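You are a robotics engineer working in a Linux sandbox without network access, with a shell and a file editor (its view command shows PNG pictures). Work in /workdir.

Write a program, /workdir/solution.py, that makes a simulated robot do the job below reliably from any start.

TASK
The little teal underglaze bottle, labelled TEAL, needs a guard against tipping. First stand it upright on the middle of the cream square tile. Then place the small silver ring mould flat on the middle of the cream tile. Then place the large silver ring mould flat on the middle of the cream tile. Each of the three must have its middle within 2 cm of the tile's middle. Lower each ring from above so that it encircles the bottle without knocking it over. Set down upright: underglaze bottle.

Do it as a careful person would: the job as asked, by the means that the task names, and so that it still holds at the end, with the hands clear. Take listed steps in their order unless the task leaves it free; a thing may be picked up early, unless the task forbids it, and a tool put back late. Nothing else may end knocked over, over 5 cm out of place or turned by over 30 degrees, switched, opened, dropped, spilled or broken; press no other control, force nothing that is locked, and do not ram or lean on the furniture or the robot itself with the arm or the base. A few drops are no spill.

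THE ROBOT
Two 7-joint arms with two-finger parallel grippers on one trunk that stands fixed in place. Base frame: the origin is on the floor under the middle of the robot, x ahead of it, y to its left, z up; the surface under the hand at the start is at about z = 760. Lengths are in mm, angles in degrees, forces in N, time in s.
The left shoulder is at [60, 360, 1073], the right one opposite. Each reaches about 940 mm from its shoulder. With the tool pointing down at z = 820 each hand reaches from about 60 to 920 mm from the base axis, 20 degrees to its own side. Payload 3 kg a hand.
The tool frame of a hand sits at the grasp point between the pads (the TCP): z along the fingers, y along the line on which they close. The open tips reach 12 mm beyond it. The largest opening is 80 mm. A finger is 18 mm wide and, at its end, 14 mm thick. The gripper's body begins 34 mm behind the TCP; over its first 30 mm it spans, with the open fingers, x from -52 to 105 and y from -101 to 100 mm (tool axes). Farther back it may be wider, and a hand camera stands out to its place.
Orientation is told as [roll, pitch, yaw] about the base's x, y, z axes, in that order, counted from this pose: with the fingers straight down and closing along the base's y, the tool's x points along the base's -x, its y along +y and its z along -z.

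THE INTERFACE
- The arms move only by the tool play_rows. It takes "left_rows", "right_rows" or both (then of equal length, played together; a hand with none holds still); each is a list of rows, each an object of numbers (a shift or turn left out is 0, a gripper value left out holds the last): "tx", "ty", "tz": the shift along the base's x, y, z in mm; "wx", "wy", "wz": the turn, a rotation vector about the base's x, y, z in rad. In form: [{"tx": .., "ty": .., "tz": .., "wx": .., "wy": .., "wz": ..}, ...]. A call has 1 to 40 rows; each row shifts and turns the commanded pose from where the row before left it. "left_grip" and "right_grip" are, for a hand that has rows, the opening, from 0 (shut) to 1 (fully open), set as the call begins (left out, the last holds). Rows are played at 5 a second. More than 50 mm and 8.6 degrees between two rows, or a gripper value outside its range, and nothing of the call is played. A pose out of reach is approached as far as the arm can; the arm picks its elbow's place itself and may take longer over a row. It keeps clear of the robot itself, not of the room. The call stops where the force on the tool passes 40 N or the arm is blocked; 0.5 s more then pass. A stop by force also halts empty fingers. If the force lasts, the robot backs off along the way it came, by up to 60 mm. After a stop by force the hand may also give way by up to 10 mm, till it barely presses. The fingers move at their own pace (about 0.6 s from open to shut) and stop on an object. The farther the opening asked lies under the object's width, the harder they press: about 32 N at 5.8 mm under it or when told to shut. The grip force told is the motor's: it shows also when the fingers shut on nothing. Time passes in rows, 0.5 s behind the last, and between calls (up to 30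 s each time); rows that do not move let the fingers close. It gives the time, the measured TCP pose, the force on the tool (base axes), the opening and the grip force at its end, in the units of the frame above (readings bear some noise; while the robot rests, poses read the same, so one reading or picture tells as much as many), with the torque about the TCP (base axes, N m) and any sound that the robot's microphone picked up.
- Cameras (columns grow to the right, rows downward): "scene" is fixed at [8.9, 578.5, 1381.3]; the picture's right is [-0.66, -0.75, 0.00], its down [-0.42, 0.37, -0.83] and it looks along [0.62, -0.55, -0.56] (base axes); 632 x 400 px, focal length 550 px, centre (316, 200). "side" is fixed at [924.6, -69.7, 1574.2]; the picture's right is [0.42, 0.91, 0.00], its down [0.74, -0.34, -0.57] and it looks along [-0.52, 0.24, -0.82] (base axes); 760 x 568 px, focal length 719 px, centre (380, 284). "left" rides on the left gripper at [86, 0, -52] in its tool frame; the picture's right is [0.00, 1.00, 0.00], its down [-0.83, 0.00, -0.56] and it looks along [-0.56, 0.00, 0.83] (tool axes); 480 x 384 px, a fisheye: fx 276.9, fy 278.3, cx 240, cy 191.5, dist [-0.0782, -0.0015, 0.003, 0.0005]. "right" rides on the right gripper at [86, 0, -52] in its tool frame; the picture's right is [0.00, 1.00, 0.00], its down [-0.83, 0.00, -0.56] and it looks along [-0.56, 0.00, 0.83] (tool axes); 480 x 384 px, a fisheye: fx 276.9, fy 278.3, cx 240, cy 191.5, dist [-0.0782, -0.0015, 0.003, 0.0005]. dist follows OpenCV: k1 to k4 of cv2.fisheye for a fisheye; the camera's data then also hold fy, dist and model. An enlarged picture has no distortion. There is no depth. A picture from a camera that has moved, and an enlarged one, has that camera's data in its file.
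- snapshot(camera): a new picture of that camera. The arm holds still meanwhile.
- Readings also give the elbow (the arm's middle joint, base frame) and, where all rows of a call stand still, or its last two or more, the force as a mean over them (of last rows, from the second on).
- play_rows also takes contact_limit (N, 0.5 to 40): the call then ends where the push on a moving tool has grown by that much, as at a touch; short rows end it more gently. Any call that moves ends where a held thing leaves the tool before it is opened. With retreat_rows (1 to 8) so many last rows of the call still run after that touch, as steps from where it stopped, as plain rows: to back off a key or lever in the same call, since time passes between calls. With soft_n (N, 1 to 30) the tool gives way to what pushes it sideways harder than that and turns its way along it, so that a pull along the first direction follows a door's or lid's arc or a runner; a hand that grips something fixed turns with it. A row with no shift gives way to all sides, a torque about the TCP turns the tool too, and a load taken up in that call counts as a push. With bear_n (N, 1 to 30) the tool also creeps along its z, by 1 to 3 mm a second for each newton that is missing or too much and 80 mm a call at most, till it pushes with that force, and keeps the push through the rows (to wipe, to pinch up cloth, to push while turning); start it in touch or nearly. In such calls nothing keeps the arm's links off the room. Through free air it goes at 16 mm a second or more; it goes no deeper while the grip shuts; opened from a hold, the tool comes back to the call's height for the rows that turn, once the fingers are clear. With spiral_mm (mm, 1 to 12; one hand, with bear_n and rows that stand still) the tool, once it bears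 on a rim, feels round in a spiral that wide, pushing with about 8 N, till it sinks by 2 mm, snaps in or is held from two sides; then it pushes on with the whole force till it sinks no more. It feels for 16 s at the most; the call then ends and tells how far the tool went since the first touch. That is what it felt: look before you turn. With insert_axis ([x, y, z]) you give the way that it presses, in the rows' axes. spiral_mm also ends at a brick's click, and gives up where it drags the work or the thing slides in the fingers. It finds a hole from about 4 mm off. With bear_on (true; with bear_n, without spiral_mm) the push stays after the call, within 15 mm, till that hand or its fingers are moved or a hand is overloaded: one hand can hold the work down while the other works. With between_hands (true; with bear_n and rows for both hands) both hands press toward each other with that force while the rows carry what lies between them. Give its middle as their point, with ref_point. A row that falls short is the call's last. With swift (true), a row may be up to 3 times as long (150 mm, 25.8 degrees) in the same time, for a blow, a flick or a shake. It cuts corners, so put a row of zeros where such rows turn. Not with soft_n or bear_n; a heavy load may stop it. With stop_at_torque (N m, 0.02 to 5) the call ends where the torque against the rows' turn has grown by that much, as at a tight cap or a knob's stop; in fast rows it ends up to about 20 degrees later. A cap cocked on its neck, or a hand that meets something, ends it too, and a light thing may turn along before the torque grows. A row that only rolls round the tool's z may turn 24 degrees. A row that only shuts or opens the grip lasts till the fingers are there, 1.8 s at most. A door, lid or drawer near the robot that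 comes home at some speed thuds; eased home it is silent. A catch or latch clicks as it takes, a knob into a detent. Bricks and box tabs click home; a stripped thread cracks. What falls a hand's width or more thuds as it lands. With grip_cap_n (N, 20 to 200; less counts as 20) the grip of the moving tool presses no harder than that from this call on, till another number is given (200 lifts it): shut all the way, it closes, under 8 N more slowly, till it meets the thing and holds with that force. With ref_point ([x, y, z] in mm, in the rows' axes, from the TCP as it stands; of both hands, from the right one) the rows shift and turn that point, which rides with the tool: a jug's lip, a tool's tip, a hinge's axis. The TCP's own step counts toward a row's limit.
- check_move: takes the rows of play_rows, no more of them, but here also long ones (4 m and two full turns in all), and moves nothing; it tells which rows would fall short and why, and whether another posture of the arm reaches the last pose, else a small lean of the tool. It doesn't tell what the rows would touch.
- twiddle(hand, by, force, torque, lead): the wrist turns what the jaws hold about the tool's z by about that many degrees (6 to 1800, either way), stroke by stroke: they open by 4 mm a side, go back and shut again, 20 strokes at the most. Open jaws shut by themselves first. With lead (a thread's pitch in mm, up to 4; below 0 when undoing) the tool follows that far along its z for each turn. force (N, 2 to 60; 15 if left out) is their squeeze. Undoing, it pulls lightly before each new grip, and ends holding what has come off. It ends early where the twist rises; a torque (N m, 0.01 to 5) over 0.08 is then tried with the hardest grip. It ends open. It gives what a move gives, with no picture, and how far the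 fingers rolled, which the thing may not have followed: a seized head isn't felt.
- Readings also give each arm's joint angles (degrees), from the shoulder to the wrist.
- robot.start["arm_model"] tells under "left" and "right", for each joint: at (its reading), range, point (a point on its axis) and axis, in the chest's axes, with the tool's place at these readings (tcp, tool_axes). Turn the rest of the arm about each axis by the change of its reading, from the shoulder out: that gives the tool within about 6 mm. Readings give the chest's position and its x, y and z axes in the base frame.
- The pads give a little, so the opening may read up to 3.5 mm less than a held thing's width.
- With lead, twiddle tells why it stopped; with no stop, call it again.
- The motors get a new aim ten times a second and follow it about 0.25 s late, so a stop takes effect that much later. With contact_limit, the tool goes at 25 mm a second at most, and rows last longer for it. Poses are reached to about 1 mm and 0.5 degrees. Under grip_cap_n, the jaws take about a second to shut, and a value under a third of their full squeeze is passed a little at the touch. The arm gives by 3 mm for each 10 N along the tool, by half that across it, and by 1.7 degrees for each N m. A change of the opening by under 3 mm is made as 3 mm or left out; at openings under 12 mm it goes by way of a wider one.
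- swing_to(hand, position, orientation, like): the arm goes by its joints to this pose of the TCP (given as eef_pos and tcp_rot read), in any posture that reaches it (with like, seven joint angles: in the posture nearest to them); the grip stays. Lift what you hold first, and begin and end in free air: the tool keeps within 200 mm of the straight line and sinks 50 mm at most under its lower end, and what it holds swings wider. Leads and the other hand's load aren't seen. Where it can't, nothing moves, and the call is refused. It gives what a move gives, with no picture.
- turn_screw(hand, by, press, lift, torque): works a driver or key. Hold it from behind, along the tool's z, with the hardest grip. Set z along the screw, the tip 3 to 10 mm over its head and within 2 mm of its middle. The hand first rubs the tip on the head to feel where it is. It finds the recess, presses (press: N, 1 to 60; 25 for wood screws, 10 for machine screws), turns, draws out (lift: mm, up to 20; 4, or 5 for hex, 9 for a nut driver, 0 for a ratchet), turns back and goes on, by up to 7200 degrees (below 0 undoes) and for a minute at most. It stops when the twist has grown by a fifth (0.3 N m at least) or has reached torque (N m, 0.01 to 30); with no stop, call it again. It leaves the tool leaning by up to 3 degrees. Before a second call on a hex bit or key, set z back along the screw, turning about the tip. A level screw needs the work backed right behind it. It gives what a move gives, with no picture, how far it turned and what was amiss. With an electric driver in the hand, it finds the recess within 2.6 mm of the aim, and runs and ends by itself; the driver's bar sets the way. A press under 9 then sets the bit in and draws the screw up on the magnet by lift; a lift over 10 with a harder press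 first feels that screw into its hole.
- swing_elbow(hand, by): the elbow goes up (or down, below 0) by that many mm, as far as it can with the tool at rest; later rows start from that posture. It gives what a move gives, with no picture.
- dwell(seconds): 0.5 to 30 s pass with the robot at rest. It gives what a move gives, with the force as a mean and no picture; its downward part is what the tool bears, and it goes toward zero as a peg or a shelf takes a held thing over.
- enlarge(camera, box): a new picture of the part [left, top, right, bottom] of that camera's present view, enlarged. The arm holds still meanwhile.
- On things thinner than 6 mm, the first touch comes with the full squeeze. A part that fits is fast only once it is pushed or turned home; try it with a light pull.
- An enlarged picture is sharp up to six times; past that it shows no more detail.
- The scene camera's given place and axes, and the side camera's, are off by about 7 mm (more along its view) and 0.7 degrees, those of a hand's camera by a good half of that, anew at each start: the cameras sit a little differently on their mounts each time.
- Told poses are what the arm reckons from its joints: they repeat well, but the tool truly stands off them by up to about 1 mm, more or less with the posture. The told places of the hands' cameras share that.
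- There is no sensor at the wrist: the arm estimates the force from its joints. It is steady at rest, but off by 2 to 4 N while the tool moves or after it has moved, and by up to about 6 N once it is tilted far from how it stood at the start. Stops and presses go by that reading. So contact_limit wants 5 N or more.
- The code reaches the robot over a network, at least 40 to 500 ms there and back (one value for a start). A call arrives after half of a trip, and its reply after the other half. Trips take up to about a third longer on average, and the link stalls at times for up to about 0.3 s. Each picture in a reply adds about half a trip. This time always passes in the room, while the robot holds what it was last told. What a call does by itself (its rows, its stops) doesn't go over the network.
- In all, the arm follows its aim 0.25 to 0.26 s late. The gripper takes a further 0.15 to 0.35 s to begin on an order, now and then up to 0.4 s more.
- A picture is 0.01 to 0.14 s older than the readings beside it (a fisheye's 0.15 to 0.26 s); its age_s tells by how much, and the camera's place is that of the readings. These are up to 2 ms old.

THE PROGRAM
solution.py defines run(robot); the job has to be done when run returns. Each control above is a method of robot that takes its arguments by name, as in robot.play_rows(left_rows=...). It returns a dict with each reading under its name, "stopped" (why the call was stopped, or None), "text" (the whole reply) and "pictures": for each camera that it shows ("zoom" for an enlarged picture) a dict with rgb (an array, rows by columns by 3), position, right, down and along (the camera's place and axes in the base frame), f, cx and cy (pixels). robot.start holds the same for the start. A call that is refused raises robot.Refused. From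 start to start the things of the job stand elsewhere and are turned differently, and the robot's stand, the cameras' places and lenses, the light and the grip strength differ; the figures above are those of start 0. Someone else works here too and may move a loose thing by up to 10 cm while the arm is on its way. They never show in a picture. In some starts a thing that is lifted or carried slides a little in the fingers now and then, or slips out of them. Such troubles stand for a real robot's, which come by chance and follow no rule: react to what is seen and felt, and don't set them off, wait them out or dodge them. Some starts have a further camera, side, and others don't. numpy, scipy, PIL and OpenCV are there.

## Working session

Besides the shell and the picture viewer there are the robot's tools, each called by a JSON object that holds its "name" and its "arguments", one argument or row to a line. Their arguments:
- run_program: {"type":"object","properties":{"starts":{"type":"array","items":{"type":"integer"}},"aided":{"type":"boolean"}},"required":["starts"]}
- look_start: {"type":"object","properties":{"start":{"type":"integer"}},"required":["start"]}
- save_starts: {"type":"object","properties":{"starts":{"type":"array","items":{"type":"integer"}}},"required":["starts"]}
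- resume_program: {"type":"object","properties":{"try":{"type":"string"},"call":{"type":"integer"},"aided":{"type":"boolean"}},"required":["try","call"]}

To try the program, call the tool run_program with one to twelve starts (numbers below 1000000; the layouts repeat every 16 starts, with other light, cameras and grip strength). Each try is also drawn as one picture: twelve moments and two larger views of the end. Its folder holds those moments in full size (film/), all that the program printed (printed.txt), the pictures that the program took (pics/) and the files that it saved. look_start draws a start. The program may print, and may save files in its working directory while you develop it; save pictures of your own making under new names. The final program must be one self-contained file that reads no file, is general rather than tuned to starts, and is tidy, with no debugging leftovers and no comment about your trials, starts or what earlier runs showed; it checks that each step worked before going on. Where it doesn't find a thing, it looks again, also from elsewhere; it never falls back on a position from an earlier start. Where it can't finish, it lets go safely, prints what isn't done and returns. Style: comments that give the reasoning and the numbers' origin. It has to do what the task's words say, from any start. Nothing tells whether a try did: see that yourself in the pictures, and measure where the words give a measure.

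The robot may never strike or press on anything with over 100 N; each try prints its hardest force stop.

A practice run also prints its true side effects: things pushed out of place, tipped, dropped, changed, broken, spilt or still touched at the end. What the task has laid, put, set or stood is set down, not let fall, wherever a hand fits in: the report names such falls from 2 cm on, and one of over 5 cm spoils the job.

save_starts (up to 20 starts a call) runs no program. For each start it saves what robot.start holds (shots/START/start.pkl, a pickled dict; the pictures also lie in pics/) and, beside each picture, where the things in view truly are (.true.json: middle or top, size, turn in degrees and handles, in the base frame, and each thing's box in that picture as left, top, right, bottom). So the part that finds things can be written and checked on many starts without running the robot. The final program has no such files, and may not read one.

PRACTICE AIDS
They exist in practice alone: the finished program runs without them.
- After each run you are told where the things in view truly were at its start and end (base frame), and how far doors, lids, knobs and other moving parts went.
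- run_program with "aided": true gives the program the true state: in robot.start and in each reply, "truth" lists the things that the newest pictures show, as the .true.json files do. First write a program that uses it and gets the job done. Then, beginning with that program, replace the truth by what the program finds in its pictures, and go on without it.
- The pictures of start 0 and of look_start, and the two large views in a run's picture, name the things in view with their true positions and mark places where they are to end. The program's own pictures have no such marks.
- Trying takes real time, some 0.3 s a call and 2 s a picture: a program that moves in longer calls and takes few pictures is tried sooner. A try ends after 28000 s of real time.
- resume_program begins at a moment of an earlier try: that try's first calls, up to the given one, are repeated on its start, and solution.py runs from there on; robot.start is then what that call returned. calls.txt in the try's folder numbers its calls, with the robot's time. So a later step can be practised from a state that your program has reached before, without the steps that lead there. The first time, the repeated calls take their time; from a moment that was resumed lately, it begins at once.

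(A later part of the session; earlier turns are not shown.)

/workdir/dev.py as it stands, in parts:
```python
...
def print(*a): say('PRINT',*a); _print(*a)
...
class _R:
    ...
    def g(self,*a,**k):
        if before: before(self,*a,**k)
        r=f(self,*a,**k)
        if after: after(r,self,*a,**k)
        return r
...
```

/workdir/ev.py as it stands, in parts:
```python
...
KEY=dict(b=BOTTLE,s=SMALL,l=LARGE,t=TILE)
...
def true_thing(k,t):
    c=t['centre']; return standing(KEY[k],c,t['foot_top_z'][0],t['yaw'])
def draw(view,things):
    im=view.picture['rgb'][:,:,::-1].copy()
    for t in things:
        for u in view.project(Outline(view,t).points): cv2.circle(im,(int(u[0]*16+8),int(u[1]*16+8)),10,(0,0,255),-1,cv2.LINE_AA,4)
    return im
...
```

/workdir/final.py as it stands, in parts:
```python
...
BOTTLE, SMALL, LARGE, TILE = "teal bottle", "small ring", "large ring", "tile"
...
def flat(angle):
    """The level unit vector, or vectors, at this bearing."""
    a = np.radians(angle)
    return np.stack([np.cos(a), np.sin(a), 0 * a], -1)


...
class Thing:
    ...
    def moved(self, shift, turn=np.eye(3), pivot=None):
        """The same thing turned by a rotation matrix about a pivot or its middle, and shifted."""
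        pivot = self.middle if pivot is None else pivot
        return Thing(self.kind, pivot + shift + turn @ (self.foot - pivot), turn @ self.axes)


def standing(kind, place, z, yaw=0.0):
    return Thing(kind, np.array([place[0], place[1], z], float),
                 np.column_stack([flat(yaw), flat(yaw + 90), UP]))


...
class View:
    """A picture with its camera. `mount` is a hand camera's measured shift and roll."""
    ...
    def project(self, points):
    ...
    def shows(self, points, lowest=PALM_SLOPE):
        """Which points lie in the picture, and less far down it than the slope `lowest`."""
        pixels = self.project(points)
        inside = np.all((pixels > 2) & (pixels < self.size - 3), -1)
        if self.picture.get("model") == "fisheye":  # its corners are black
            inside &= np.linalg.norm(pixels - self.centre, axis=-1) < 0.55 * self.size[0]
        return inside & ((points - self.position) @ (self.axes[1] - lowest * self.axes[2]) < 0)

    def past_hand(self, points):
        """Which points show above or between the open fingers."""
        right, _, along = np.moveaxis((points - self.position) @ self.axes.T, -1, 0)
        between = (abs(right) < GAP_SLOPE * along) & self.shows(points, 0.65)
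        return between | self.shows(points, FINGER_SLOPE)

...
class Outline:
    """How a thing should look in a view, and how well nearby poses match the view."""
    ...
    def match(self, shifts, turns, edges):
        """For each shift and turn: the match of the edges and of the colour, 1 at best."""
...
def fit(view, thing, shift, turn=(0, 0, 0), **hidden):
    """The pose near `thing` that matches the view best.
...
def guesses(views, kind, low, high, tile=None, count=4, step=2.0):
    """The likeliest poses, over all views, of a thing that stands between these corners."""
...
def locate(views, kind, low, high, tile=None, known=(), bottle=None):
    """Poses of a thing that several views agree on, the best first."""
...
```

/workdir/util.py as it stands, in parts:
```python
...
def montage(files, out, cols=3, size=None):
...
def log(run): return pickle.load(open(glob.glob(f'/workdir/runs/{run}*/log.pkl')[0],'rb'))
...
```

{"name": "run_program", "arguments": {
  "starts": [32,33,34,35,36,38,40,42,44,45,46,47],
  "aided": true
}}

```text
start 32: the program ran to its end; ended at 273 s after 142 calls; force stops 0; side effects: none; picture: runs/014_start32/film.png
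truly, at the start (base frame, mm): underglaze bottle middle [600.0, 120.0, 798.0], turned 180.0 degrees; bisque tile face top [613.0, -81.0, 769.0], turned -72.0 degrees; small ring mould middle [539.0, 39.0, 776.0], turned -45.0 degrees; bisque tile middle [613.0, -81.0, 764.0], turned -68.0 degrees; large ring mould middle [586.0, 363.0, 776.0], turned -53.0 degrees; calliper wing nut middle [505.0, -370.0, 774.0], turned to 0.0 degrees (shut 0.0, open 180.0); calliper leg middle [579.0, -347.0, 766.0], turned to 0.0 degrees (shut 0.0, open 60.0); wooden callipers middle [593.0, -388.0, 769.0], turned 180.0 degrees; bottle cap middle [600.0, 120.0, 829.0], turned 180.0 degrees; wine glass middle [770.0, -460.0, 857.0], turned 180.0 degrees; stirring stick middle [829.0, 270.0, 853.0], turned -177.0 degrees; unfired clay bowl middle [870.0, -150.0, 787.0], turned 180.0 degrees; glaze brush middle [821.0, 280.0, 854.0], turned -174.0 degrees; glaze jar lid middle [830.0, 420.0, 844.0], turned -90.0 degrees; rubber stamp middle [560.0, -550.0, 795.0], turned -90.0 degrees; lid middle [900.0, -360.0, 1047.0], turned -100.0 degrees
truly, at the end (base frame, mm): underglaze bottle middle [612.0, -82.0, 807.0], turned 129.0 degrees; bisque tile face top [613.0, -81.0, 769.0], turned -72.0 degrees; small ring mould middle [612.0, -82.0, 785.0], turned -50.0 degrees; bisque tile middle [613.0, -81.0, 764.0], turned -68.0 degrees; large ring mould middle [611.0, -83.0, 785.0], turned -98.0 degrees; calliper wing nut middle [505.0, -370.0, 774.0], turned to 0.0 degrees (shut 0.0, open 180.0); rubber stamp middle [560.0, -550.0, 795.0], turned -90.0 degrees; wooden callipers middle [593.0, -388.0, 769.0], turned 180.0 degrees; wine glass middle [770.0, -460.0, 857.0], turned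 180.0 degrees; calliper leg middle [579.0, -347.0, 766.0], turned to 0.0 degrees (shut 0.0, open 60.0); lid middle [900.0, -360.0, 1047.0], turned -100.0 degrees; glaze jar lid middle [830.0, 420.0, 844.0], turned -90.0 degrees; ink pad lid middle [545.0, -680.0, 777.0], turned to -0.0 degrees (shut 0.0, open 150.0); ink pad middle [550.0, -680.0, 767.0], turned 180.0 degrees; stirring stick middle [829.0, 270.0, 853.0], turned -177.0 degrees; glaze brush middle [821.0, 280.0, 854.0], turned -174.0 degrees
truly, parts that move: calliper wing nut turns from 0 (shut) to 180 (open) degrees: 0 at the start, 0 to 0 on the way, 0 at the end; calliper leg turns from 0 (shut) to 60 (open) degrees: 0 at the start, 0 to 0 on the way, 0 at the end; ink pad lid turns from 0 (shut) to 150 (open) degrees: -0 at the start, -0 to -0 on the way, -0 at the end; banding wheel top turns from 0 (shut) to 360 (open) degrees: 0 at the start, 0 to 0 on the way, 0 at the end
Done: the bottle stands on the tile inside both rings.

start 33: the program ran to its end; ended at 433 s after 201 calls; force stops 0; side effects: none; picture: runs/014_start33/film.png
truly, at the start (base frame, mm): underglaze bottle middle [650.0, 70.0, 798.0], turned 180.0 degrees; bisque tile face top [555.0, 107.0, 769.0], turned -88.0 degrees; small ring mould middle [632.0, -188.0, 776.0], turned -87.0 degrees; bisque tile middle [555.0, 107.0, 764.0], turned -84.0 degrees; large ring mould middle [720.0, 231.0, 776.0], turned 154.0 degrees; bottle cap middle [650.0, 70.0, 829.0], turned 180.0 degrees; calliper wing nut middle [555.0, -420.0, 774.0], turned to 0.0 degrees (shut 0.0, open 180.0); calliper leg middle [629.0, -397.0, 766.0], turned to 0.0 degrees (shut 0.0, open 60.0); wooden callipers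 middle [643.0, -438.0, 769.0], turned 180.0 degrees; banding wheel top middle [910.0, 10.0, 817.0], turned to 0.0 degrees (shut 0.0, open 360.0); glaze jar lid middle [880.0, 370.0, 844.0], turned -90.0 degrees; stirring stick middle [879.0, 220.0, 853.0], turned -177.0 degrees
truly, at the end (base frame, mm): underglaze bottle middle [555.0, 108.0, 807.0], turned 179.0 degrees; bisque tile face top [555.0, 107.0, 769.0], turned -88.0 degrees; small ring mould middle [555.0, 108.0, 785.0], turned -72.0 degrees; bisque tile middle [555.0, 107.0, 764.0], turned -84.0 degrees; large ring mould middle [554.0, 109.0, 785.0], turned 141.0 degrees; calliper wing nut middle [555.0, -420.0, 774.0], turned to 0.0 degrees (shut 0.0, open 180.0); calliper leg middle [629.0, -397.0, 766.0], turned to 0.0 degrees (shut 0.0, open 60.0); wooden callipers middle [643.0, -438.0, 769.0], turned 180.0 degrees; rubber stamp middle [610.0, -600.0, 795.0], turned -90.0 degrees; wine glass middle [820.0, -510.0, 857.0], turned 180.0 degrees; bottle cap middle [555.0, 108.0, 838.0], turned 179.0 degrees; glaze jar lid middle [880.0, 370.0, 844.0], turned -90.0 degrees; ink pad lid middle [595.0, -730.0, 777.0], turned to -0.0 degrees (shut 0.0, open 150.0); lid middle [950.0, -410.0, 1047.0], turned -100.0 degrees; ink pad middle [600.0, -730.0, 767.0], turned 180.0 degrees
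truly, parts that move: calliper wing nut turns from 0 (shut) to 180 (open) degrees: 0 at the start, 0 to 0 on the way, 0 at the end; calliper leg turns from 0 (shut) to 60 (open) degrees: 0 at the start, 0 to 0 on the way, 0 at the end; banding wheel top turns from 0 (shut) to 360 (open) degrees: 0 at the start, 0 to 0 on the way, 0 at the end; ink pad lid turns from 0 (shut) to 150 (open) degrees: -0 at the start, -0 to -0 on the way, -0 at the end
Looking again: the right arm stopped: stopped in row 12 (right hand): the held thing left the tool; the commanded pose is now the measured one.
Looking again: the left arm stopped: stopped in row 11 (left hand): the held thing left the tool; the commanded pose is now the measured one.
Done: the bottle stands on the tile inside both rings.

start 34: the program ran to its end; ended at 287 s after 160 calls; force stops 0; side effects: none; picture: runs/014_start34/film.png
truly, at the start (base frame, mm): underglaze bottle middle [650.0, 170.0, 798.0], turned 180.0 degrees; bisque tile face top [602.0, 34.0, 769.0], turned -39.0 degrees; small ring mould middle [669.0, -238.0, 776.0], turned 169.0 degrees; bisque tile middle [602.0, 34.0, 764.0], turned -35.0 degrees; large ring mould middle [676.0, 281.0, 776.0], turned -9.0 degrees; calliper leg middle [629.0, -297.0, 766.0], turned to 0.0 degrees (shut 0.0, open 60.0); calliper wing nut middle [555.0, -320.0, 774.0], turned to 0.0 degrees (shut 0.0, open 180.0); wine glass middle [820.0, -410.0, 857.0], turned 180.0 degrees; wooden callipers middle [643.0, -338.0, 769.0], turned 180.0 degrees; lid middle [950.0, -310.0, 1047.0], turned -100.0 degrees; bottle cap middle [650.0, 170.0, 829.0], turned 180.0 degrees; white wine bottle middle [950.0, -310.0, 908.0], turned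 -100.0 degrees; rubber stamp middle [610.0, -500.0, 795.0], turned -90.0 degrees; unfired clay bowl middle [920.0, -100.0, 787.0], turned 180.0 degrees; wine glass middle [940.0, -490.0, 857.0], turned 180.0 degrees
truly, at the end (base frame, mm): underglaze bottle middle [602.0, 33.0, 807.0], turned 167.0 degrees; bisque tile face top [602.0, 34.0, 769.0], turned -39.0 degrees; small ring mould middle [669.0, -238.0, 776.0], turned 169.0 degrees; bisque tile middle [602.0, 34.0, 764.0], turned -35.0 degrees; large ring mould middle [676.0, 281.0, 776.0], turned -9.0 degrees; rubber stamp middle [610.0, -500.0, 795.0], turned -90.0 degrees; calliper wing nut middle [555.0, -320.0, 774.0], turned to 0.0 degrees (shut 0.0, open 180.0); wooden callipers middle [643.0, -338.0, 769.0], turned 180.0 degrees; calliper leg middle [629.0, -297.0, 766.0], turned to 0.0 degrees (shut 0.0, open 60.0); wine glass middle [820.0, -410.0, 857.0], turned 180.0 degrees; ink pad lid middle [595.0, -630.0, 777.0], turned to -0.0 degrees (shut 0.0, open 150.0); ink pad middle [600.0, -630.0, 767.0], turned 180.0 degrees; glaze jar lid middle [880.0, 470.0, 844.0], turned -90.0 degrees; stirring stick middle [879.0, 320.0, 853.0], turned -177.0 degrees; glaze brush middle [871.0, 330.0, 854.0], turned -174.0 degrees; lid middle [950.0, -310.0, 1047.0], turned -100.0 degrees
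truly, parts that move: calliper leg turns from 0 (shut) to 60 (open) degrees: 0 at the start, 0 to 0 on the way, 0 at the end; calliper wing nut turns from 0 (shut) to 180 (open) degrees: 0 at the start, 0 to 0 on the way, 0 at the end; ink pad lid turns from 0 (shut) to 150 (open) degrees: -0 at the start, -0 to -0 on the way, -0 at the end; banding wheel top turns from 0 (shut) to 360 (open) degrees: 0 at the start, 0 to 0 on the way, 0 at the end
Looking again: the small ring is not where I saw it.
Looking again: the small ring is not where I saw it.
Looking again: I can't find the small ring.
Looking again: the small ring is not where I saw it.
Looking again: I can't find the small ring.
Looking again: I can't find the small ring.
Looking again: I can't find the small ring.
Not done: small ring, large ring.

start 35: the program ran to its end; ended at 266 s after 134 calls; force stops 0; side effects: none; picture: runs/014_start35/film.png
truly, at the start (base frame, mm): underglaze bottle middle [600.0, 70.0, 798.0], turned 180.0 degrees; bisque tile face top [596.0, -62.0, 769.0], turned 133.0 degrees; small ring mould middle [622.0, -303.0, 776.0], turned -73.0 degrees; bisque tile middle [596.0, -62.0, 764.0], turned 137.0 degrees; large ring mould middle [626.0, 287.0, 776.0], turned -100.0 degrees; stirring stick middle [829.0, 220.0, 853.0], turned -177.0 degrees; glaze brush middle [821.0, 230.0, 854.0], turned -174.0 degrees; bottle cap middle [600.0, 70.0, 829.0], turned 180.0 degrees; glaze jar lid middle [830.0, 370.0, 844.0], turned -90.0 degrees; brush beaker middle [850.0, 230.0, 808.0], turned -180.0 degrees; glaze jar middle [830.0, 370.0, 804.0], turned -90.0 degrees; calliper leg middle [579.0, -397.0, 766.0], turned to 0.0 degrees (shut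 0.0, open 60.0); calliper wing nut middle [505.0, -420.0, 774.0], turned to 0.0 degrees (shut 0.0, open 180.0); wooden callipers middle [593.0, -438.0, 769.0], turned -180.0 degrees; banding wheel top middle [860.0, 10.0, 817.0], turned to 0.0 degrees (shut 0.0, open 360.0); wine glass middle [770.0, -510.0, 857.0], turned -180.0 degrees
truly, at the end (base frame, mm): underglaze bottle middle [594.0, -63.0, 807.0], turned 170.0 degrees; bisque tile face top [596.0, -62.0, 769.0], turned 133.0 degrees; small ring mould middle [593.0, -62.0, 785.0], turned -40.0 degrees; bisque tile middle [596.0, -62.0, 764.0], turned 137.0 degrees; large ring mould middle [593.0, -61.0, 785.0], turned -132.0 degrees; calliper wing nut middle [505.0, -420.0, 774.0], turned to 0.0 degrees (shut 0.0, open 180.0); calliper leg middle [579.0, -397.0, 766.0], turned to 0.0 degrees (shut 0.0, open 60.0); wooden callipers middle [593.0, -438.0, 769.0], turned -180.0 degrees; wine glass middle [770.0, -510.0, 857.0], turned -180.0 degrees; rubber stamp middle [560.0, -600.0, 795.0], turned -90.0 degrees; lid middle [900.0, -410.0, 1047.0], turned -100.0 degrees; glaze jar lid middle [830.0, 370.0, 844.0], turned -90.0 degrees; glaze jar middle [830.0, 370.0, 804.0], turned -90.0 degrees; ink pad lid middle [545.0, -730.0, 777.0], turned to -0.0 degrees (shut 0.0, open 150.0); ink pad middle [550.0, -730.0, 767.0], turned -180.0 degrees; white wine bottle middle [900.0, -410.0, 908.0], turned -100.0 degrees
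truly, parts that move: calliper leg turns from 0 (shut) to 60 (open) degrees: 0 at the start, 0 to 0 on the way, 0 at the end; calliper wing nut turns from 0 (shut) to 180 (open) degrees: 0 at the start, 0 to 0 on the way, 0 at the end; banding wheel top turns from 0 (shut) to 360 (open) degrees: 0 at the start, 0 to 0 on the way, 0 at the end; ink pad lid turns from 0 (shut) to 150 (open) degrees: -0 at the start, -0 to -0 on the way, -0 at the end
Done: the bottle stands on the tile inside both rings.

start 36: the program ran to its end; ended at 230 s after 133 calls; force stops 0; side effects: none; picture: runs/014_start36/film.png
truly, at the start (base frame, mm): underglaze bottle middle [650.0, 120.0, 798.0], turned 180.0 degrees; bisque tile face top [656.0, 2.0, 769.0], turned -135.0 degrees; small ring mould middle [569.0, -238.0, 776.0], turned -110.0 degrees; bisque tile middle [656.0, 2.0, 764.0], turned -131.0 degrees; large ring mould middle [558.0, 200.0, 776.0], turned 70.0 degrees; bottle cap middle [650.0, 120.0, 829.0], turned 180.0 degrees; calliper leg middle [629.0, -347.0, 766.0], turned to 0.0 degrees (shut 0.0, open 60.0); stirring stick middle [879.0, 270.0, 853.0], turned -177.0 degrees; calliper wing nut middle [555.0, -370.0, 774.0], turned to 0.0 degrees (shut 0.0, open 180.0); glaze brush middle [871.0, 280.0, 854.0], turned -174.0 degrees; wooden callipers middle [643.0, -388.0, 769.0], turned -180.0 degrees; glaze jar lid middle [880.0, 420.0, 844.0], turned -90.0 degrees; brush beaker middle [900.0, 280.0, 808.0], turned -180.0 degrees; glaze jar middle [880.0, 420.0, 804.0], turned -90.0 degrees; banding wheel top middle [910.0, 60.0, 817.0], turned to 0.0 degrees (shut 0.0, open 360.0); wine glass middle [820.0, -460.0, 857.0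], turned -180.0 degrees
truly, at the end (base frame, mm): underglaze bottle middle [660.0, -1.0, 807.0], turned 171.0 degrees; bisque tile face top [656.0, 2.0, 769.0], turned -135.0 degrees; small ring mould middle [660.0, -1.0, 785.0], turned -93.0 degrees; bisque tile middle [656.0, 2.0, 764.0], turned -131.0 degrees; large ring mould middle [661.0, -1.0, 785.0], turned 57.0 degrees; calliper wing nut middle [555.0, -370.0, 774.0], turned to 0.0 degrees (shut 0.0, open 180.0); rubber stamp middle [610.0, -550.0, 795.0], turned -90.0 degrees; wooden callipers middle [643.0, -388.0, 769.0], turned -180.0 degrees; calliper leg middle [629.0, -347.0, 766.0], turned to 0.0 degrees (shut 0.0, open 60.0); wine glass middle [820.0, -460.0, 857.0], turned -180.0 degrees; ink pad lid middle [595.0, -680.0, 777.0], turned to -0.0 degrees (shut 0.0, open 150.0); ink pad middle [600.0, -680.0, 767.0], turned -180.0 degrees; glaze jar lid middle [880.0, 420.0, 844.0], turned -90.0 degrees; lid middle [950.0, -360.0, 1047.0], turned -100.0 degrees
truly, parts that move: calliper leg turns from 0 (shut) to 60 (open) degrees: 0 at the start, 0 to 0 on the way, 0 at the end; calliper wing nut turns from 0 (shut) to 180 (open) degrees: 0 at the start, 0 to 0 on the way, 0 at the end; banding wheel top turns from 0 (shut) to 360 (open) degrees: 0 at the start, 0 to 0 on the way, 0 at the end; ink pad lid turns from 0 (shut) to 150 (open) degrees: -0 at the start, -0 to -0 on the way, -0 at the end
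Done: the bottle stands on the tile inside both rings.

start 38: the program ran to its end; ended at 269 s after 133 calls; force stops 0; side effects: none; picture: runs/014_start38/film.png
truly, at the start (base frame, mm): underglaze bottle middle [650.0, 20.0, 798.0], turned 180.0 degrees; bisque tile face top [646.0, -116.0, 769.0], turned -52.0 degrees; small ring mould middle [556.0, -389.0, 776.0], turned 57.0 degrees; bisque tile middle [646.0, -116.0, 764.0], turned -48.0 degrees; large ring mould middle [564.0, 108.0, 776.0], turned -27.0 degrees; bottle cap middle [650.0, 20.0, 829.0], turned 180.0 degrees; stirring stick middle [879.0, 170.0, 853.0], turned -177.0 degrees; glaze brush middle [871.0, 180.0, 854.0], turned -174.0 degrees; glaze jar lid middle [880.0, 320.0, 844.0], turned -90.0 degrees; brush beaker middle [900.0, 180.0, 808.0], turned 180.0 degrees; calliper wing nut middle [555.0, -470.0, 774.0], turned to 0.0 degrees (shut 0.0, open 180.0); glaze jar middle [880.0, 320.0, 804.0], turned -90.0 degrees; calliper leg middle [629.0, -447.0, 766.0], turned to 0.0 degrees (shut 0.0, open 60.0); wooden callipers middle [643.0, -488.0, 769.0], turned 180.0 degrees; banding wheel top middle [910.0, -40.0, 817.0], turned to 0.0 degrees (shut 0.0, open 360.0); banding wheel middle [910.0, -40.0, 781.0], turned 180.0 degrees
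truly, at the end (base frame, mm): underglaze bottle middle [645.0, -116.0, 807.0], turned 171.0 degrees; bisque tile face top [646.0, -116.0, 769.0], turned -52.0 degrees; small ring mould middle [645.0, -115.0, 785.0], turned 87.0 degrees; bisque tile middle [646.0, -116.0, 764.0], turned -48.0 degrees; large ring mould middle [646.0, -116.0, 785.0], turned -52.0 degrees; calliper wing nut middle [555.0, -470.0, 774.0], turned to 0.0 degrees (shut 0.0, open 180.0); calliper leg middle [629.0, -447.0, 766.0], turned to 0.0 degrees (shut 0.0, open 60.0); wooden callipers middle [643.0, -488.0, 769.0], turned 180.0 degrees; rubber stamp middle [610.0, -650.0, 795.0], turned -90.0 degrees; wine glass middle [820.0, -560.0, 857.0], turned 180.0 degrees; bottle cap middle [645.0, -116.0, 838.0], turned 171.0 degrees; lid middle [950.0, -460.0, 1047.0], turned -100.0 degrees; glaze jar lid middle [880.0, 320.0, 844.0], turned -90.0 degrees
truly, parts that move: calliper wing nut turns from 0 (shut) to 180 (open) degrees: 0 at the start, 0 to 0 on the way, 0 at the end; calliper leg turns from 0 (shut) to 60 (open) degrees: 0 at the start, 0 to 0 on the way, 0 at the end; banding wheel top turns from 0 (shut) to 360 (open) degrees: 0 at the start, 0 to 0 on the way, 0 at the end; ink pad lid turns from 0 (shut) to 150 (open) degrees: -0 at the start, -0 to -0 on the way, -0 at the end
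Done: the bottle stands on the tile inside both rings.

start 40: the program ran to its end; ended at 243 s after 136 calls; force stops 0; side effects: none; picture: runs/014_start40/film.png
truly, at the start (base frame, mm): underglaze bottle middle [650.0, 70.0, 798.0], turned 180.0 degrees; bisque tile face top [572.0, -257.0, 769.0], turned -71.0 degrees; small ring mould middle [555.0, -103.0, 776.0], turned -101.0 degrees; bisque tile middle [572.0, -257.0, 764.0], turned -67.0 degrees; large ring mould middle [553.0, 129.0, 776.0], turned 155.0 degrees; calliper wing nut middle [555.0, -420.0, 774.0], turned to 0.0 degrees (shut 0.0, open 180.0); calliper leg middle [629.0, -397.0, 766.0], turned to 0.0 degrees (shut 0.0, open 60.0); wooden callipers middle [643.0, -438.0, 769.0], turned 180.0 degrees; bottle cap middle [650.0, 70.0, 829.0], turned 180.0 degrees; rubber stamp middle [610.0, -600.0, 795.0], turned -90.0 degrees; wine glass middle [820.0, -510.0, 857.0], turned 180.0 degrees; stirring stick middle [879.0, 220.0, 853.0], turned -177.0 degrees; glaze brush middle [871.0, 230.0, 854.0], turned -174.0 degrees; white wine bottle middle [950.0, -410.0, 908.0], turned -100.0 degrees; ink pad lid middle [595.0, -730.0, 777.0], turned to -0.0 degrees (shut 0.0, open 150.0); brush beaker middle [900.0, 230.0, 808.0], turned 180.0 degrees
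truly, at the end (base frame, mm): underglaze bottle middle [570.0, -257.0, 807.0], turned 140.0 degrees; bisque tile face top [572.0, -257.0, 769.0], turned -71.0 degrees; small ring mould middle [570.0, -257.0, 785.0], turned -106.0 degrees; bisque tile middle [572.0, -257.0, 764.0], turned -67.0 degrees; large ring mould middle [569.0, -257.0, 785.0], turned 117.0 degrees; bottle cap middle [570.0, -257.0, 838.0], turned 140.0 degrees; calliper wing nut middle [555.0, -420.0, 774.0], turned to 0.0 degrees (shut 0.0, open 180.0); calliper leg middle [629.0, -397.0, 766.0], turned to 0.0 degrees (shut 0.0, open 60.0); wooden callipers middle [643.0, -438.0, 769.0], turned 180.0 degrees; rubber stamp middle [610.0, -600.0, 795.0], turned -90.0 degrees; wine glass middle [820.0, -510.0, 857.0], turned 180.0 degrees; lid middle [950.0, -410.0, 1047.0], turned -100.0 degrees; glaze jar lid middle [880.0, 370.0, 844.0], turned -90.0 degrees; ink pad lid middle [595.0, -730.0, 777.0], turned to -0.0 degrees (shut 0.0, open 150.0); ink pad middle [600.0, -730.0, 767.0], turned 180.0 degrees
truly, parts that move: calliper wing nut turns from 0 (shut) to 180 (open) degrees: 0 at the start, 0 to 0 on the way, 0 at the end; calliper leg turns from 0 (shut) to 60 (open) degrees: 0 at the start, 0 to 0 on the way, 0 at the end; ink pad lid turns from 0 (shut) to 150 (open) degrees: -0 at the start, -0 to -0 on the way, -0 at the end; banding wheel top turns from 0 (shut) to 360 (open) degrees: 0 at the start, 0 to 0 on the way, 0 at the end
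Done: the bottle stands on the tile inside both rings.

start 42: the program ran to its end; ended at 241 s after 134 calls; force stops 0; side effects: none; picture: runs/014_start42/film.png
truly, at the start (base frame, mm): underglaze bottle middle [700.0, 70.0, 798.0], turned 180.0 degrees; bisque tile face top [712.0, -93.0, 769.0], turned -112.0 degrees; small ring mould middle [699.0, -337.0, 776.0], turned -128.0 degrees; bisque tile middle [712.0, -93.0, 764.0], turned -108.0 degrees; large ring mould middle [625.0, 377.0, 776.0], turned -38.0 degrees; calliper leg middle [679.0, -397.0, 766.0], turned to 0.0 degrees (shut 0.0, open 60.0); calliper wing nut middle [605.0, -420.0, 774.0], turned to 0.0 degrees (shut 0.0, open 180.0); wooden callipers middle [693.0, -438.0, 769.0], turned 180.0 degrees; bottle cap middle [700.0, 70.0, 829.0], turned 180.0 degrees; wine glass middle [870.0, -510.0, 857.0], turned 180.0 degrees; rubber stamp middle [660.0, -600.0, 795.0], turned -90.0 degrees; unfired clay bowl middle [970.0, -200.0, 787.0], turned 180.0 degrees; lid middle [1000.0, -410.0, 1047.0], turned -100.0 degrees; white wine bottle middle [1000.0, -410.0, 908.0], turned -100.0 degrees
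truly, at the end (base frame, mm): underglaze bottle middle [711.0, -92.0, 807.0], turned 169.0 degrees; bisque tile face top [712.0, -93.0, 769.0], turned -112.0 degrees; small ring mould middle [711.0, -92.0, 785.0], turned -63.0 degrees; bisque tile middle [712.0, -93.0, 764.0], turned -108.0 degrees; large ring mould middle [711.0, -93.0, 785.0], turned -74.0 degrees; calliper wing nut middle [605.0, -420.0, 774.0], turned to 0.0 degrees (shut 0.0, open 180.0); calliper leg middle [679.0, -397.0, 766.0], turned to 0.0 degrees (shut 0.0, open 60.0); wooden callipers middle [693.0, -438.0, 769.0], turned 180.0 degrees; rubber stamp middle [660.0, -600.0, 795.0], turned -90.0 degrees; wine glass middle [870.0, -510.0, 857.0], turned 180.0 degrees; ink pad lid middle [645.0, -730.0, 777.0], turned to -0.0 degrees (shut 0.0, open 150.0)
truly, parts that move: calliper leg turns from 0 (shut) to 60 (open) degrees: 0 at the start, 0 to 0 on the way, 0 at the end; calliper wing nut turns from 0 (shut) to 180 (open) degrees: 0 at the start, 0 to 0 on the way, 0 at the end; ink pad lid turns from 0 (shut) to 150 (open) degrees: -0 at the start, -0 to -0 on the way, -0 at the end; banding wheel top turns from 0 (shut) to 360 (open) degrees: 0 at the start, 0 to 0 on the way, 0 at the end
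Done: the bottle stands on the tile inside both rings.

start 44: the program ran to its end; ended at 361 s after 202 calls; force stops 0; side effects: none; picture: runs/014_start44/film.png
truly, at the start (base frame, mm): underglaze bottle middle [650.0, 20.0, 798.0], turned 180.0 degrees; bisque tile face top [773.0, -194.0, 769.0], turned -12.0 degrees; small ring mould middle [706.0, -326.0, 776.0], turned -63.0 degrees; bisque tile middle [773.0, -194.0, 764.0], turned -8.0 degrees; large ring mould middle [604.0, 319.0, 776.0], turned -114.0 degrees; bottle cap middle [650.0, 20.0, 829.0], turned 180.0 degrees; calliper leg middle [629.0, -447.0, 766.0], turned to 0.0 degrees (shut 0.0, open 60.0); calliper wing nut middle [555.0, -470.0, 774.0], turned to 0.0 degrees (shut 0.0, open 180.0); wooden callipers middle [643.0, -488.0, 769.0], turned 180.0 degrees; stirring stick middle [879.0, 170.0, 853.0], turned -177.0 degrees; glaze brush middle [871.0, 180.0, 854.0], turned -174.0 degrees; glaze jar lid middle [880.0, 320.0, 844.0], turned -90.0 degrees; glaze jar middle [880.0, 320.0, 804.0], turned -90.0 degrees; brush beaker middle [900.0, 180.0, 808.0], turned 180.0 degrees; wine glass middle [820.0, -560.0, 857.0], turned 180.0 degrees; unfired clay bowl middle [920.0, -250.0, 787.0], turned 180.0 degrees
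truly, at the end (base frame, mm): underglaze bottle middle [772.0, -195.0, 807.0], turned 169.0 degrees; bisque tile face top [773.0, -194.0, 769.0], turned -12.0 degrees; small ring mould middle [773.0, -196.0, 785.0], turned -64.0 degrees; bisque tile middle [773.0, -194.0, 764.0], turned -8.0 degrees; large ring mould middle [773.0, -195.0, 785.0], turned -158.0 degrees; calliper wing nut middle [555.0, -470.0, 774.0], turned to 0.0 degrees (shut 0.0, open 180.0); calliper leg middle [629.0, -447.0, 766.0], turned to 0.0 degrees (shut 0.0, open 60.0); wooden callipers middle [643.0, -488.0, 769.0], turned 180.0 degrees; rubber stamp middle [610.0, -650.0, 795.0], turned -90.0 degrees; wine glass middle [820.0, -560.0, 857.0], turned 180.0 degrees; bottle cap middle [772.0, -195.0, 838.0], turned 169.0 degrees; lid middle [950.0, -460.0, 1047.0], turned -100.0 degrees; glaze jar lid middle [880.0, 320.0, 844.0], turned -90.0 degrees
truly, parts that move: calliper leg turns from 0 (shut) to 60 (open) degrees: 0 at the start, 0 to 0 on the way, 0 at the end; calliper wing nut turns from 0 (shut) to 180 (open) degrees: 0 at the start, 0 to 0 on the way, 0 at the end; banding wheel top turns from 0 (shut) to 360 (open) degrees: 0 at the start, 0 to 0 on the way, 0 at the end
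Done: the bottle stands on the tile inside both rings.

start 45: the program ran to its end; ended at 244 s after 133 calls; force stops 0; side effects: none; picture: runs/014_start45/film.png
truly, at the start (base frame, mm): underglaze bottle middle [650.0, 20.0, 798.0], turned 180.0 degrees; bisque tile face top [575.0, -154.0, 769.0], turned 117.0 degrees; small ring mould middle [745.0, -168.0, 776.0], turned 101.0 degrees; bisque tile middle [575.0, -154.0, 764.0], turned 121.0 degrees; large ring mould middle [771.0, 84.0, 776.0], turned -94.0 degrees; calliper wing nut middle [555.0, -470.0, 774.0], turned to 0.0 degrees (shut 0.0, open 180.0); calliper leg middle [629.0, -447.0, 766.0], turned to 0.0 degrees (shut 0.0, open 60.0); bottle cap middle [650.0, 20.0, 829.0], turned 180.0 degrees; wooden callipers middle [643.0, -488.0, 769.0], turned 180.0 degrees; stirring stick middle [879.0, 170.0, 853.0], turned -177.0 degrees; glaze brush middle [871.0, 180.0, 854.0], turned -174.0 degrees; wine glass middle [820.0, -560.0, 857.0], turned 180.0 degrees; glaze jar lid middle [880.0, 320.0, 844.0], turned -90.0 degrees; rubber stamp middle [610.0, -650.0, 795.0], turned -90.0 degrees; brush beaker middle [900.0, 180.0, 808.0], turned 180.0 degrees; glaze jar middle [880.0, 320.0, 804.0], turned -90.0 degrees
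truly, at the end (base frame, mm): underglaze bottle middle [574.0, -154.0, 807.0], turned 165.0 degrees; bisque tile face top [575.0, -154.0, 769.0], turned 117.0 degrees; small ring mould middle [575.0, -153.0, 785.0], turned 107.0 degrees; bisque tile middle [575.0, -154.0, 764.0], turned 121.0 degrees; large ring mould middle [574.0, -153.0, 785.0], turned -113.0 degrees; calliper wing nut middle [555.0, -470.0, 774.0], turned to 0.0 degrees (shut 0.0, open 180.0); calliper leg middle [629.0, -447.0, 766.0], turned to 0.0 degrees (shut 0.0, open 60.0); wooden callipers middle [643.0, -488.0, 769.0], turned 180.0 degrees; bottle cap middle [574.0, -154.0, 838.0], turned 165.0 degrees; rubber stamp middle [610.0, -650.0, 795.0], turned -90.0 degrees; wine glass middle [820.0, -560.0, 857.0], turned 180.0 degrees; lid middle [950.0, -460.0, 1047.0], turned -100.0 degrees; glaze jar lid middle [880.0, 320.0, 844.0], turned -90.0 degrees
truly, parts that move: calliper wing nut turns from 0 (shut) to 180 (open) degrees: 0 at the start, 0 to 0 on the way, 0 at the end; calliper leg turns from 0 (shut) to 60 (open) degrees: 0 at the start, 0 to 0 on the way, 0 at the end; banding wheel top turns from 0 (shut) to 360 (open) degrees: 0 at the start, 0 to 0 on the way, 0 at the end
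Done: the bottle stands on the tile inside both rings.

start 46: the program ran to its end; ended at 284 s after 134 calls; force stops 0; side effects: none; picture: runs/014_start46/film.png
truly, at the start (base frame, mm): underglaze bottle middle [700.0, 70.0, 798.0], turned 180.0 degrees; bisque tile face top [725.0, -173.0, 769.0], turned -6.0 degrees; small ring mould middle [601.0, -227.0, 776.0], turned 180.0 degrees; bisque tile middle [725.0, -173.0, 764.0], turned -2.0 degrees; large ring mould middle [835.0, 149.0, 776.0], turned 30.0 degrees; bottle cap middle [700.0, 70.0, 829.0], turned 180.0 degrees; stirring stick middle [929.0, 220.0, 853.0], turned -177.0 degrees; glaze brush middle [921.0, 230.0, 854.0], turned -174.0 degrees; calliper wing nut middle [605.0, -420.0, 774.0], turned to 0.0 degrees (shut 0.0, open 180.0); glaze jar lid middle [930.0, 370.0, 844.0], turned -90.0 degrees; brush beaker middle [950.0, 230.0, 808.0], turned -180.0 degrees; calliper leg middle [679.0, -397.0, 766.0], turned to 0.0 degrees (shut 0.0, open 60.0); wooden callipers middle [693.0, -438.0, 769.0], turned -180.0 degrees; glaze jar middle [930.0, 370.0, 804.0], turned -90.0 degrees; banding wheel top middle [960.0, 10.0, 817.0], turned to 0.0 degrees (shut 0.0, open 360.0); banding wheel middle [960.0, 10.0, 781.0], turned 180.0 degrees
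truly, at the end (base frame, mm): underglaze bottle middle [724.0, -175.0, 807.0], turned 162.0 degrees; bisque tile face top [725.0, -173.0, 769.0], turned -6.0 degrees; small ring mould middle [723.0, -175.0, 785.0], turned -179.0 degrees; bisque tile middle [725.0, -173.0, 764.0], turned -2.0 degrees; large ring mould middle [723.0, -176.0, 785.0], turned 6.0 degrees; calliper wing nut middle [605.0, -420.0, 774.0], turned to 0.0 degrees (shut 0.0, open 180.0); calliper leg middle [679.0, -397.0, 766.0], turned to 0.0 degrees (shut 0.0, open 60.0); wooden callipers middle [693.0, -438.0, 769.0], turned -180.0 degrees; rubber stamp middle [660.0, -600.0, 795.0], turned -90.0 degrees; bottle cap middle [724.0, -175.0, 838.0], turned 162.0 degrees; wine glass middle [870.0, -510.0, 857.0], turned -180.0 degrees; ink pad lid middle [645.0, -730.0, 777.0], turned to -0.0 degrees (shut 0.0, open 150.0)
truly, parts that move: calliper wing nut turns from 0 (shut) to 180 (open) degrees: 0 at the start, 0 to 0 on the way, 0 at the end; calliper leg turns from 0 (shut) to 60 (open) degrees: 0 at the start, 0 to 0 on the way, 0 at the end; banding wheel top turns from 0 (shut) to 360 (open) degrees: 0 at the start, 0 to 0 on the way, 0 at the end; ink pad lid turns from 0 (shut) to 150 (open) degrees: -0 at the start, -0 to -0 on the way, -0 at the end
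Done: the bottle stands on the tile inside both rings.

start 47: the program ran to its end; ended at 280 s after 133 calls; force stops 0; side effects: none; picture: runs/014_start47/film.png
truly, at the start (base frame, mm): underglaze bottle middle [650.0, 20.0, 798.0], turned 180.0 degrees; bisque tile face top [561.0, -192.0, 769.0], turned -25.0 degrees; small ring mould middle [600.0, -398.0, 776.0], turned 11.0 degrees; bisque tile middle [561.0, -192.0, 764.0], turned -21.0 degrees; large ring mould middle [707.0, -100.0, 776.0], turned -73.0 degrees; calliper wing nut middle [555.0, -470.0, 774.0], turned to 0.0 degrees (shut 0.0, open 180.0); calliper leg middle [629.0, -447.0, 766.0], turned to 0.0 degrees (shut 0.0, open 60.0); wooden callipers middle [643.0, -488.0, 769.0], turned -180.0 degrees; rubber stamp middle [610.0, -650.0, 795.0], turned -90.0 degrees; unfired clay tile middle [650.0, 800.0, 765.0], turned -180.0 degrees
truly, at the end (base frame, mm): underglaze bottle middle [561.0, -192.0, 807.0], turned 162.0 degrees; bisque tile face top [561.0, -192.0, 769.0], turned -25.0 degrees; small ring mould middle [561.0, -192.0, 785.0], turned 53.0 degrees; bisque tile middle [561.0, -192.0, 764.0], turned -21.0 degrees; large ring mould middle [560.0, -192.0, 785.0], turned -56.0 degrees; calliper wing nut middle [555.0, -470.0, 774.0], turned to 0.0 degrees (shut 0.0, open 180.0); calliper leg middle [629.0, -447.0, 766.0], turned to 0.0 degrees (shut 0.0, open 60.0); bottle cap middle [561.0, -192.0, 838.0], turned 162.0 degrees; wooden callipers middle [643.0, -488.0, 769.0], turned -180.0 degrees; rubber stamp middle [610.0, -650.0, 795.0], turned -90.0 degrees; wine glass middle [820.0, -560.0, 857.0], turned -180.0 degrees; lid middle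 [950.0, -460.0, 1047.0], turned -100.0 degrees; glaze jar lid middle [880.0, 320.0, 844.0], turned -90.0 degrees
truly, parts that move: calliper wing nut turns from 0 (shut) to 180 (open) degrees: 0 at the start, 0 to 0 on the way, 0 at the end; calliper leg turns from 0 (shut) to 60 (open) degrees: 0 at the start, 0 to 0 on the way, 0 at the end; banding wheel top turns from 0 (shut) to 360 (open) degrees: 0 at the start, 0 to 0 on the way, 0 at the end; ink pad lid turns from 0 (shut) to 150 (open) degrees: -0 at the start, -0 to -0 on the way, -0 at the end
Done: the bottle stands on the tile inside both rings.
```

```bash
cd /workdir; python3 summ.py 014
```

```text
== runs/014_start32 3 moves PRINT Done: the 

== runs/014_start33 5 moves PRINT Done: the 
   stop: row 12 (right hand): the held thing left the tool; the commanded pose 
PRINT Looking again: the right arm stopped: stopped in row 12 (right hand): the held thing left the tool; the commanded pose is now the measured one.
   stop: row 11 (left hand): the held thing left the tool; the commanded pose i
PRINT Looking again: the left arm stopped: stopped in row 11 (left hand): the held thing left the tool; the commanded pose is now the measured one.
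== runs/014_start34 4 moves PRINT Not done: 
   #23 move NOT small ring
PRINT Looking again: the small ring is not where I saw it.
   #30 move NOT small ring
PRINT Looking again: the small ring is not where I saw it.
167s c98 #36 survey t[602,33,760]d[0,-1,0] 0.60/1.0 | b[602,32,769]d[0,-1,0] 0.59/0.7 | l[678,280,760]d[2,-1,0] 0.58/1.0 open ['s', 'l']
PRINT Looking again: I can't find the small ring.
194s c112 #42 survey t[602,33,760]d[0,-1,0] 0.60/1.0 | b[602,32,769]d[0,-1,0] 0.59/0.7 | l[679,277,760]d[3,-4,0] 0.56/1.0 | s[602,30,769]d[-67,268,9] 0.38/0.8 open ['s', 'l']
   #43 move NOT small ring
PRINT Looking again: the small ring is not where I saw it.
227s c128 #49 survey t[602,33,760]d[0,-1,0] 0.60/1.0 | b[602,32,769]d[0,-1,0] 0.59/0.7 | l[679,279,760]d[3,-2,0] 0.61/1.0 open ['s', 'l']
PRINT Looking again: I can't find the small ring.
252s c142 #55 survey t[602,33,760]d[0,-1,0] 0.60/1.0 | b[602,32,769]d[0,-1,0] 0.59/0.7 | l[678,280,760]d[2,-1,0] 0.58/1.0 open ['s', 'l']
PRINT Looking again: I can't find the small ring.
278s c156 #61 survey t[602,33,760]d[0,-1,0] 0.60/1.0 | b[602,32,769]d[0,-1,0] 0.59/0.7 | l[679,282,760]d[3,1,0] 0.54/1.0 open ['s', 'l']
== runs/014_start35 3 moves PRINT Done: the 

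== runs/014_start36 3 moves PRINT Done: the 

== runs/014_start38 3 moves PRINT Done: the 

== runs/014_start40 3 moves PRINT Done: the 
   #25 hold s[554,-103,778]d[-1,0,7] 0.71/1.0 in [5,0,-27] w 49.9 F [-2,-1,0]
   #27 hold s[569,-256,866]d[-1,1,-1] 0.74/1.0 in [10,0,-45] w 47.4 F [1,-4,1]
== runs/014_start42 3 moves PRINT Done: the 

== runs/014_start44 5 moves PRINT Done: the 
   #14 hold b[629,17,765]t16d[-10,-1,2] 0.84/0.0 in [-16,-5,-59] w 32.8 F [0,2,-3]
   #15 hold b[642,12,757]t7d[-3,-4,-3] 0.75/0.0 in [-1,-9,-84] w 28.7 F [-2,2,-2]
   #16 hold b[642,12,780]t7d[-4,-4,-3] 0.69/0.0 in [-2,-9,-85] w 28.7 F [-1,2,-4]
   #17 hold b[772,-196,789]t6d[-4,-3,-5]T5 0.68/0.0 in [-1,-8,-85] w 28.7 F [-3,3,-2]
   lowered gap -5.0 b[771,-199,766]t6d[-5,-3,-5]T5 0.00/0.0
move large ring left 1 36 6 cost 0.0 l[670,-50,760]d[66,-369,0] 0.00/0.0
== runs/014_start45 3 moves PRINT Done: the 

== runs/014_start46 3 moves PRINT Done: the 

== runs/014_start47 3 moves PRINT Done: the 
```

```bash
cd /workdir; sed -n '1,3p;12,18p' runs/014_start34/full.txt | cut -c1-210; cat > t17.py <<'E'
from ev import *
import sys
inv={v:k for k,v in KEY.items()}
L=log('014_start34'); last=22
V=[View(e['pic'],e['mount']) for e in L[last-5:last+1]]
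T={k:true_thing(inv[k],t) for k,t in L[last]['truth'].items()}
lo,hi=np.array([420.,-640]),np.array([960.,640])
print([g.foot.round() for g in guesses(V,SMALL,lo,hi,T[TILE],count=10)])
for f in locate(V,SMALL,lo,hi,T[TILE],[T[SMALL]],T[BOTTLE]): print(f.foot.round(),round(f.edge,2),round(f.colour,2))
ims=[]
for v in V:
    if v.shows(T[SMALL].middle):
        f=fit(v,T[SMALL],(4,4,0)); print(round(f.edge,2),round(f.colour,2),v.past_hand(f.middle))
        u=v.project(T[SMALL].middle).astype(int); im=np.pad(v.picture['rgb'][:,:,::-1],((50,50),(50,50),(0,0)))
        ims.append(cv2.resize(im[u[1]:u[1]+100,u[0]:u[0]+100],None,fx=3,fy=3))
montage(ims,'viz/a.png',4)
E
python3 t17.py && echo ok
```

```text
mount left [-2.3  2.3  0.5]
mount right [ 5.  -0.2 -5.1]
46s c32 #11 survey t[605,34,760]d[3,0,0] 0.59/1.0 | b[653,169,760]d[3,-1,0] 0.53/0.6 | l[678,278,760]d[2,-3,0] 0.57/1.0 | s[671,-240,760]d[2,-2,0] 0.55/1.0 open ['b', 's', 'l']
   lowered gap -0.4 b[602,33,769]d[0,0,0] 0.00/0.0
   #16 put t[602,33,760]d[0,-1,0] 0.60/1.0
   #16 put b[602,32,769]d[0,-1,0] 0.59/0.7
103s c66 #22 survey t[602,33,760]d[0,-1,0] 0.60/1.0 | b[602,32,769]d[0,-1,0] 0.59/0.7 | l[679,278,760]d[3,-3,0] 0.57/1.0 | s[671,-240,760]d[2,-2,0] 0.55/1.0 open ['s', 'l']
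move small ring right 1 -79 -4 cost 6.5 None
   #23 move NOT small ring
PRINT Looking again: the small ring is not where I saw it.
[array([ 672., -238.,  760.]), array([674., 274., 760.]), array([604.,  24., 769.]), array([878., 304., 760.]), array([914., -94., 760.]), array([856., 442., 760.]), array([ 500., -252.,  760.]), array([ 498., -392.,  760.]), array([ 910., -474.,  760.]), array([ 616., -484.,  760.])]
[ 671. -240.  760.] 0.55 0.97
[ 671. -240.  760.] 0.54 0.97
[678. 272. 760.] 0.39 0.98
[606.  25. 769.] 0.38 0.85
[877. 299. 760.] 0.31 0.57
0.55 0.99 True
0.47 0.86 True
0.59 0.99 True
0.49 0.93 True
ok
```

View /workdir/viz/a.png

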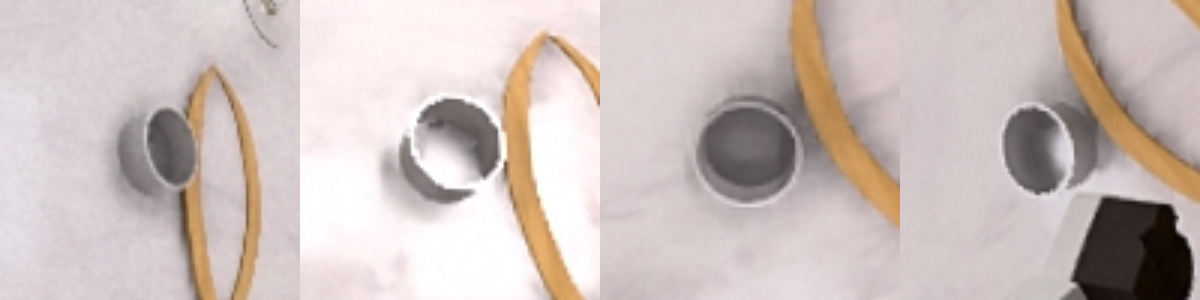

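```bash
cd /workdir; cat > t17.py <<'E'
from ev import *
inv={v:k for k,v in KEY.items()}
L=log('014_start34'); ims=[]
for i in (23,30):
    e=L[i]; v=View(e['pic'],e['mount']); T={k:true_thing(inv[k],t) for k,t in e['truth'].items()}
    s=standing(SMALL,(671,-240),760)
    for st in (T[SMALL],s,*(s.moved(6*flat(a)) for a in(0,120,240))):
        f=fit(v,st,(6,6,0),bottle=T[BOTTLE]); print(i,st.foot,f.foot,round(f.edge,2),Outline(v,st).share, Outline(v,st).match(np.zeros((1,3)),np.eye(3)[None],v.edges))
    ims.append(draw(v,[T[SMALL]])); ims.append((np.clip(np.linalg.norm(v.soft_edges,axis=2),0,1)[...,None]*np.ones(3)*255).astype(np.uint8))
montage(ims[:2],'viz/a.png',2)
E
python3 t17.py && echo ok
```

```text
23 [ 669. -238.  760.] [ 663.69 -224.02  760.  ] 0.54 1.0 (array([0.41]), array([0.94]))
23 [ 671. -240.  760.] [ 662.98 -224.12  760.  ] 0.54 1.0 (array([0.45]), array([0.85]))
23 [ 677. -240.  760.] [ 662.97 -224.09  760.  ] 0.54 1.0 (array([0.15]), array([0.62]))
23 [ 668.  -234.8  760. ] [ 662.99 -224.1   760.  ] 0.54 1.0 (array([0.41]), array([0.81]))
23 [ 668.  -245.2  760. ] [ 662.97 -224.09  760.  ] 0.54 1.0 (array([0.18]), array([0.65]))
30 [ 669. -238.  760.] [ 661.93 -224.46  760.  ] 0.52 1.0 (array([0.43]), array([0.93]))
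30 [ 671. -240.  760.] [ 661.76 -224.11  760.  ] 0.51 1.0 (array([0.47]), array([0.76]))
30 [ 677. -240.  760.] [ 663.23 -223.19  760.  ] 0.51 1.0 (array([0.17]), array([0.62]))
30 [ 668.  -234.8  760. ] [ 661.76 -224.09  760.  ] 0.51 1.0 (array([0.4]), array([0.84]))
30 [ 668.  -245.2  760. ] [ 661.76 -224.11  760.  ] 0.51 1.0 (array([0.16]), array([0.69]))
ok
```

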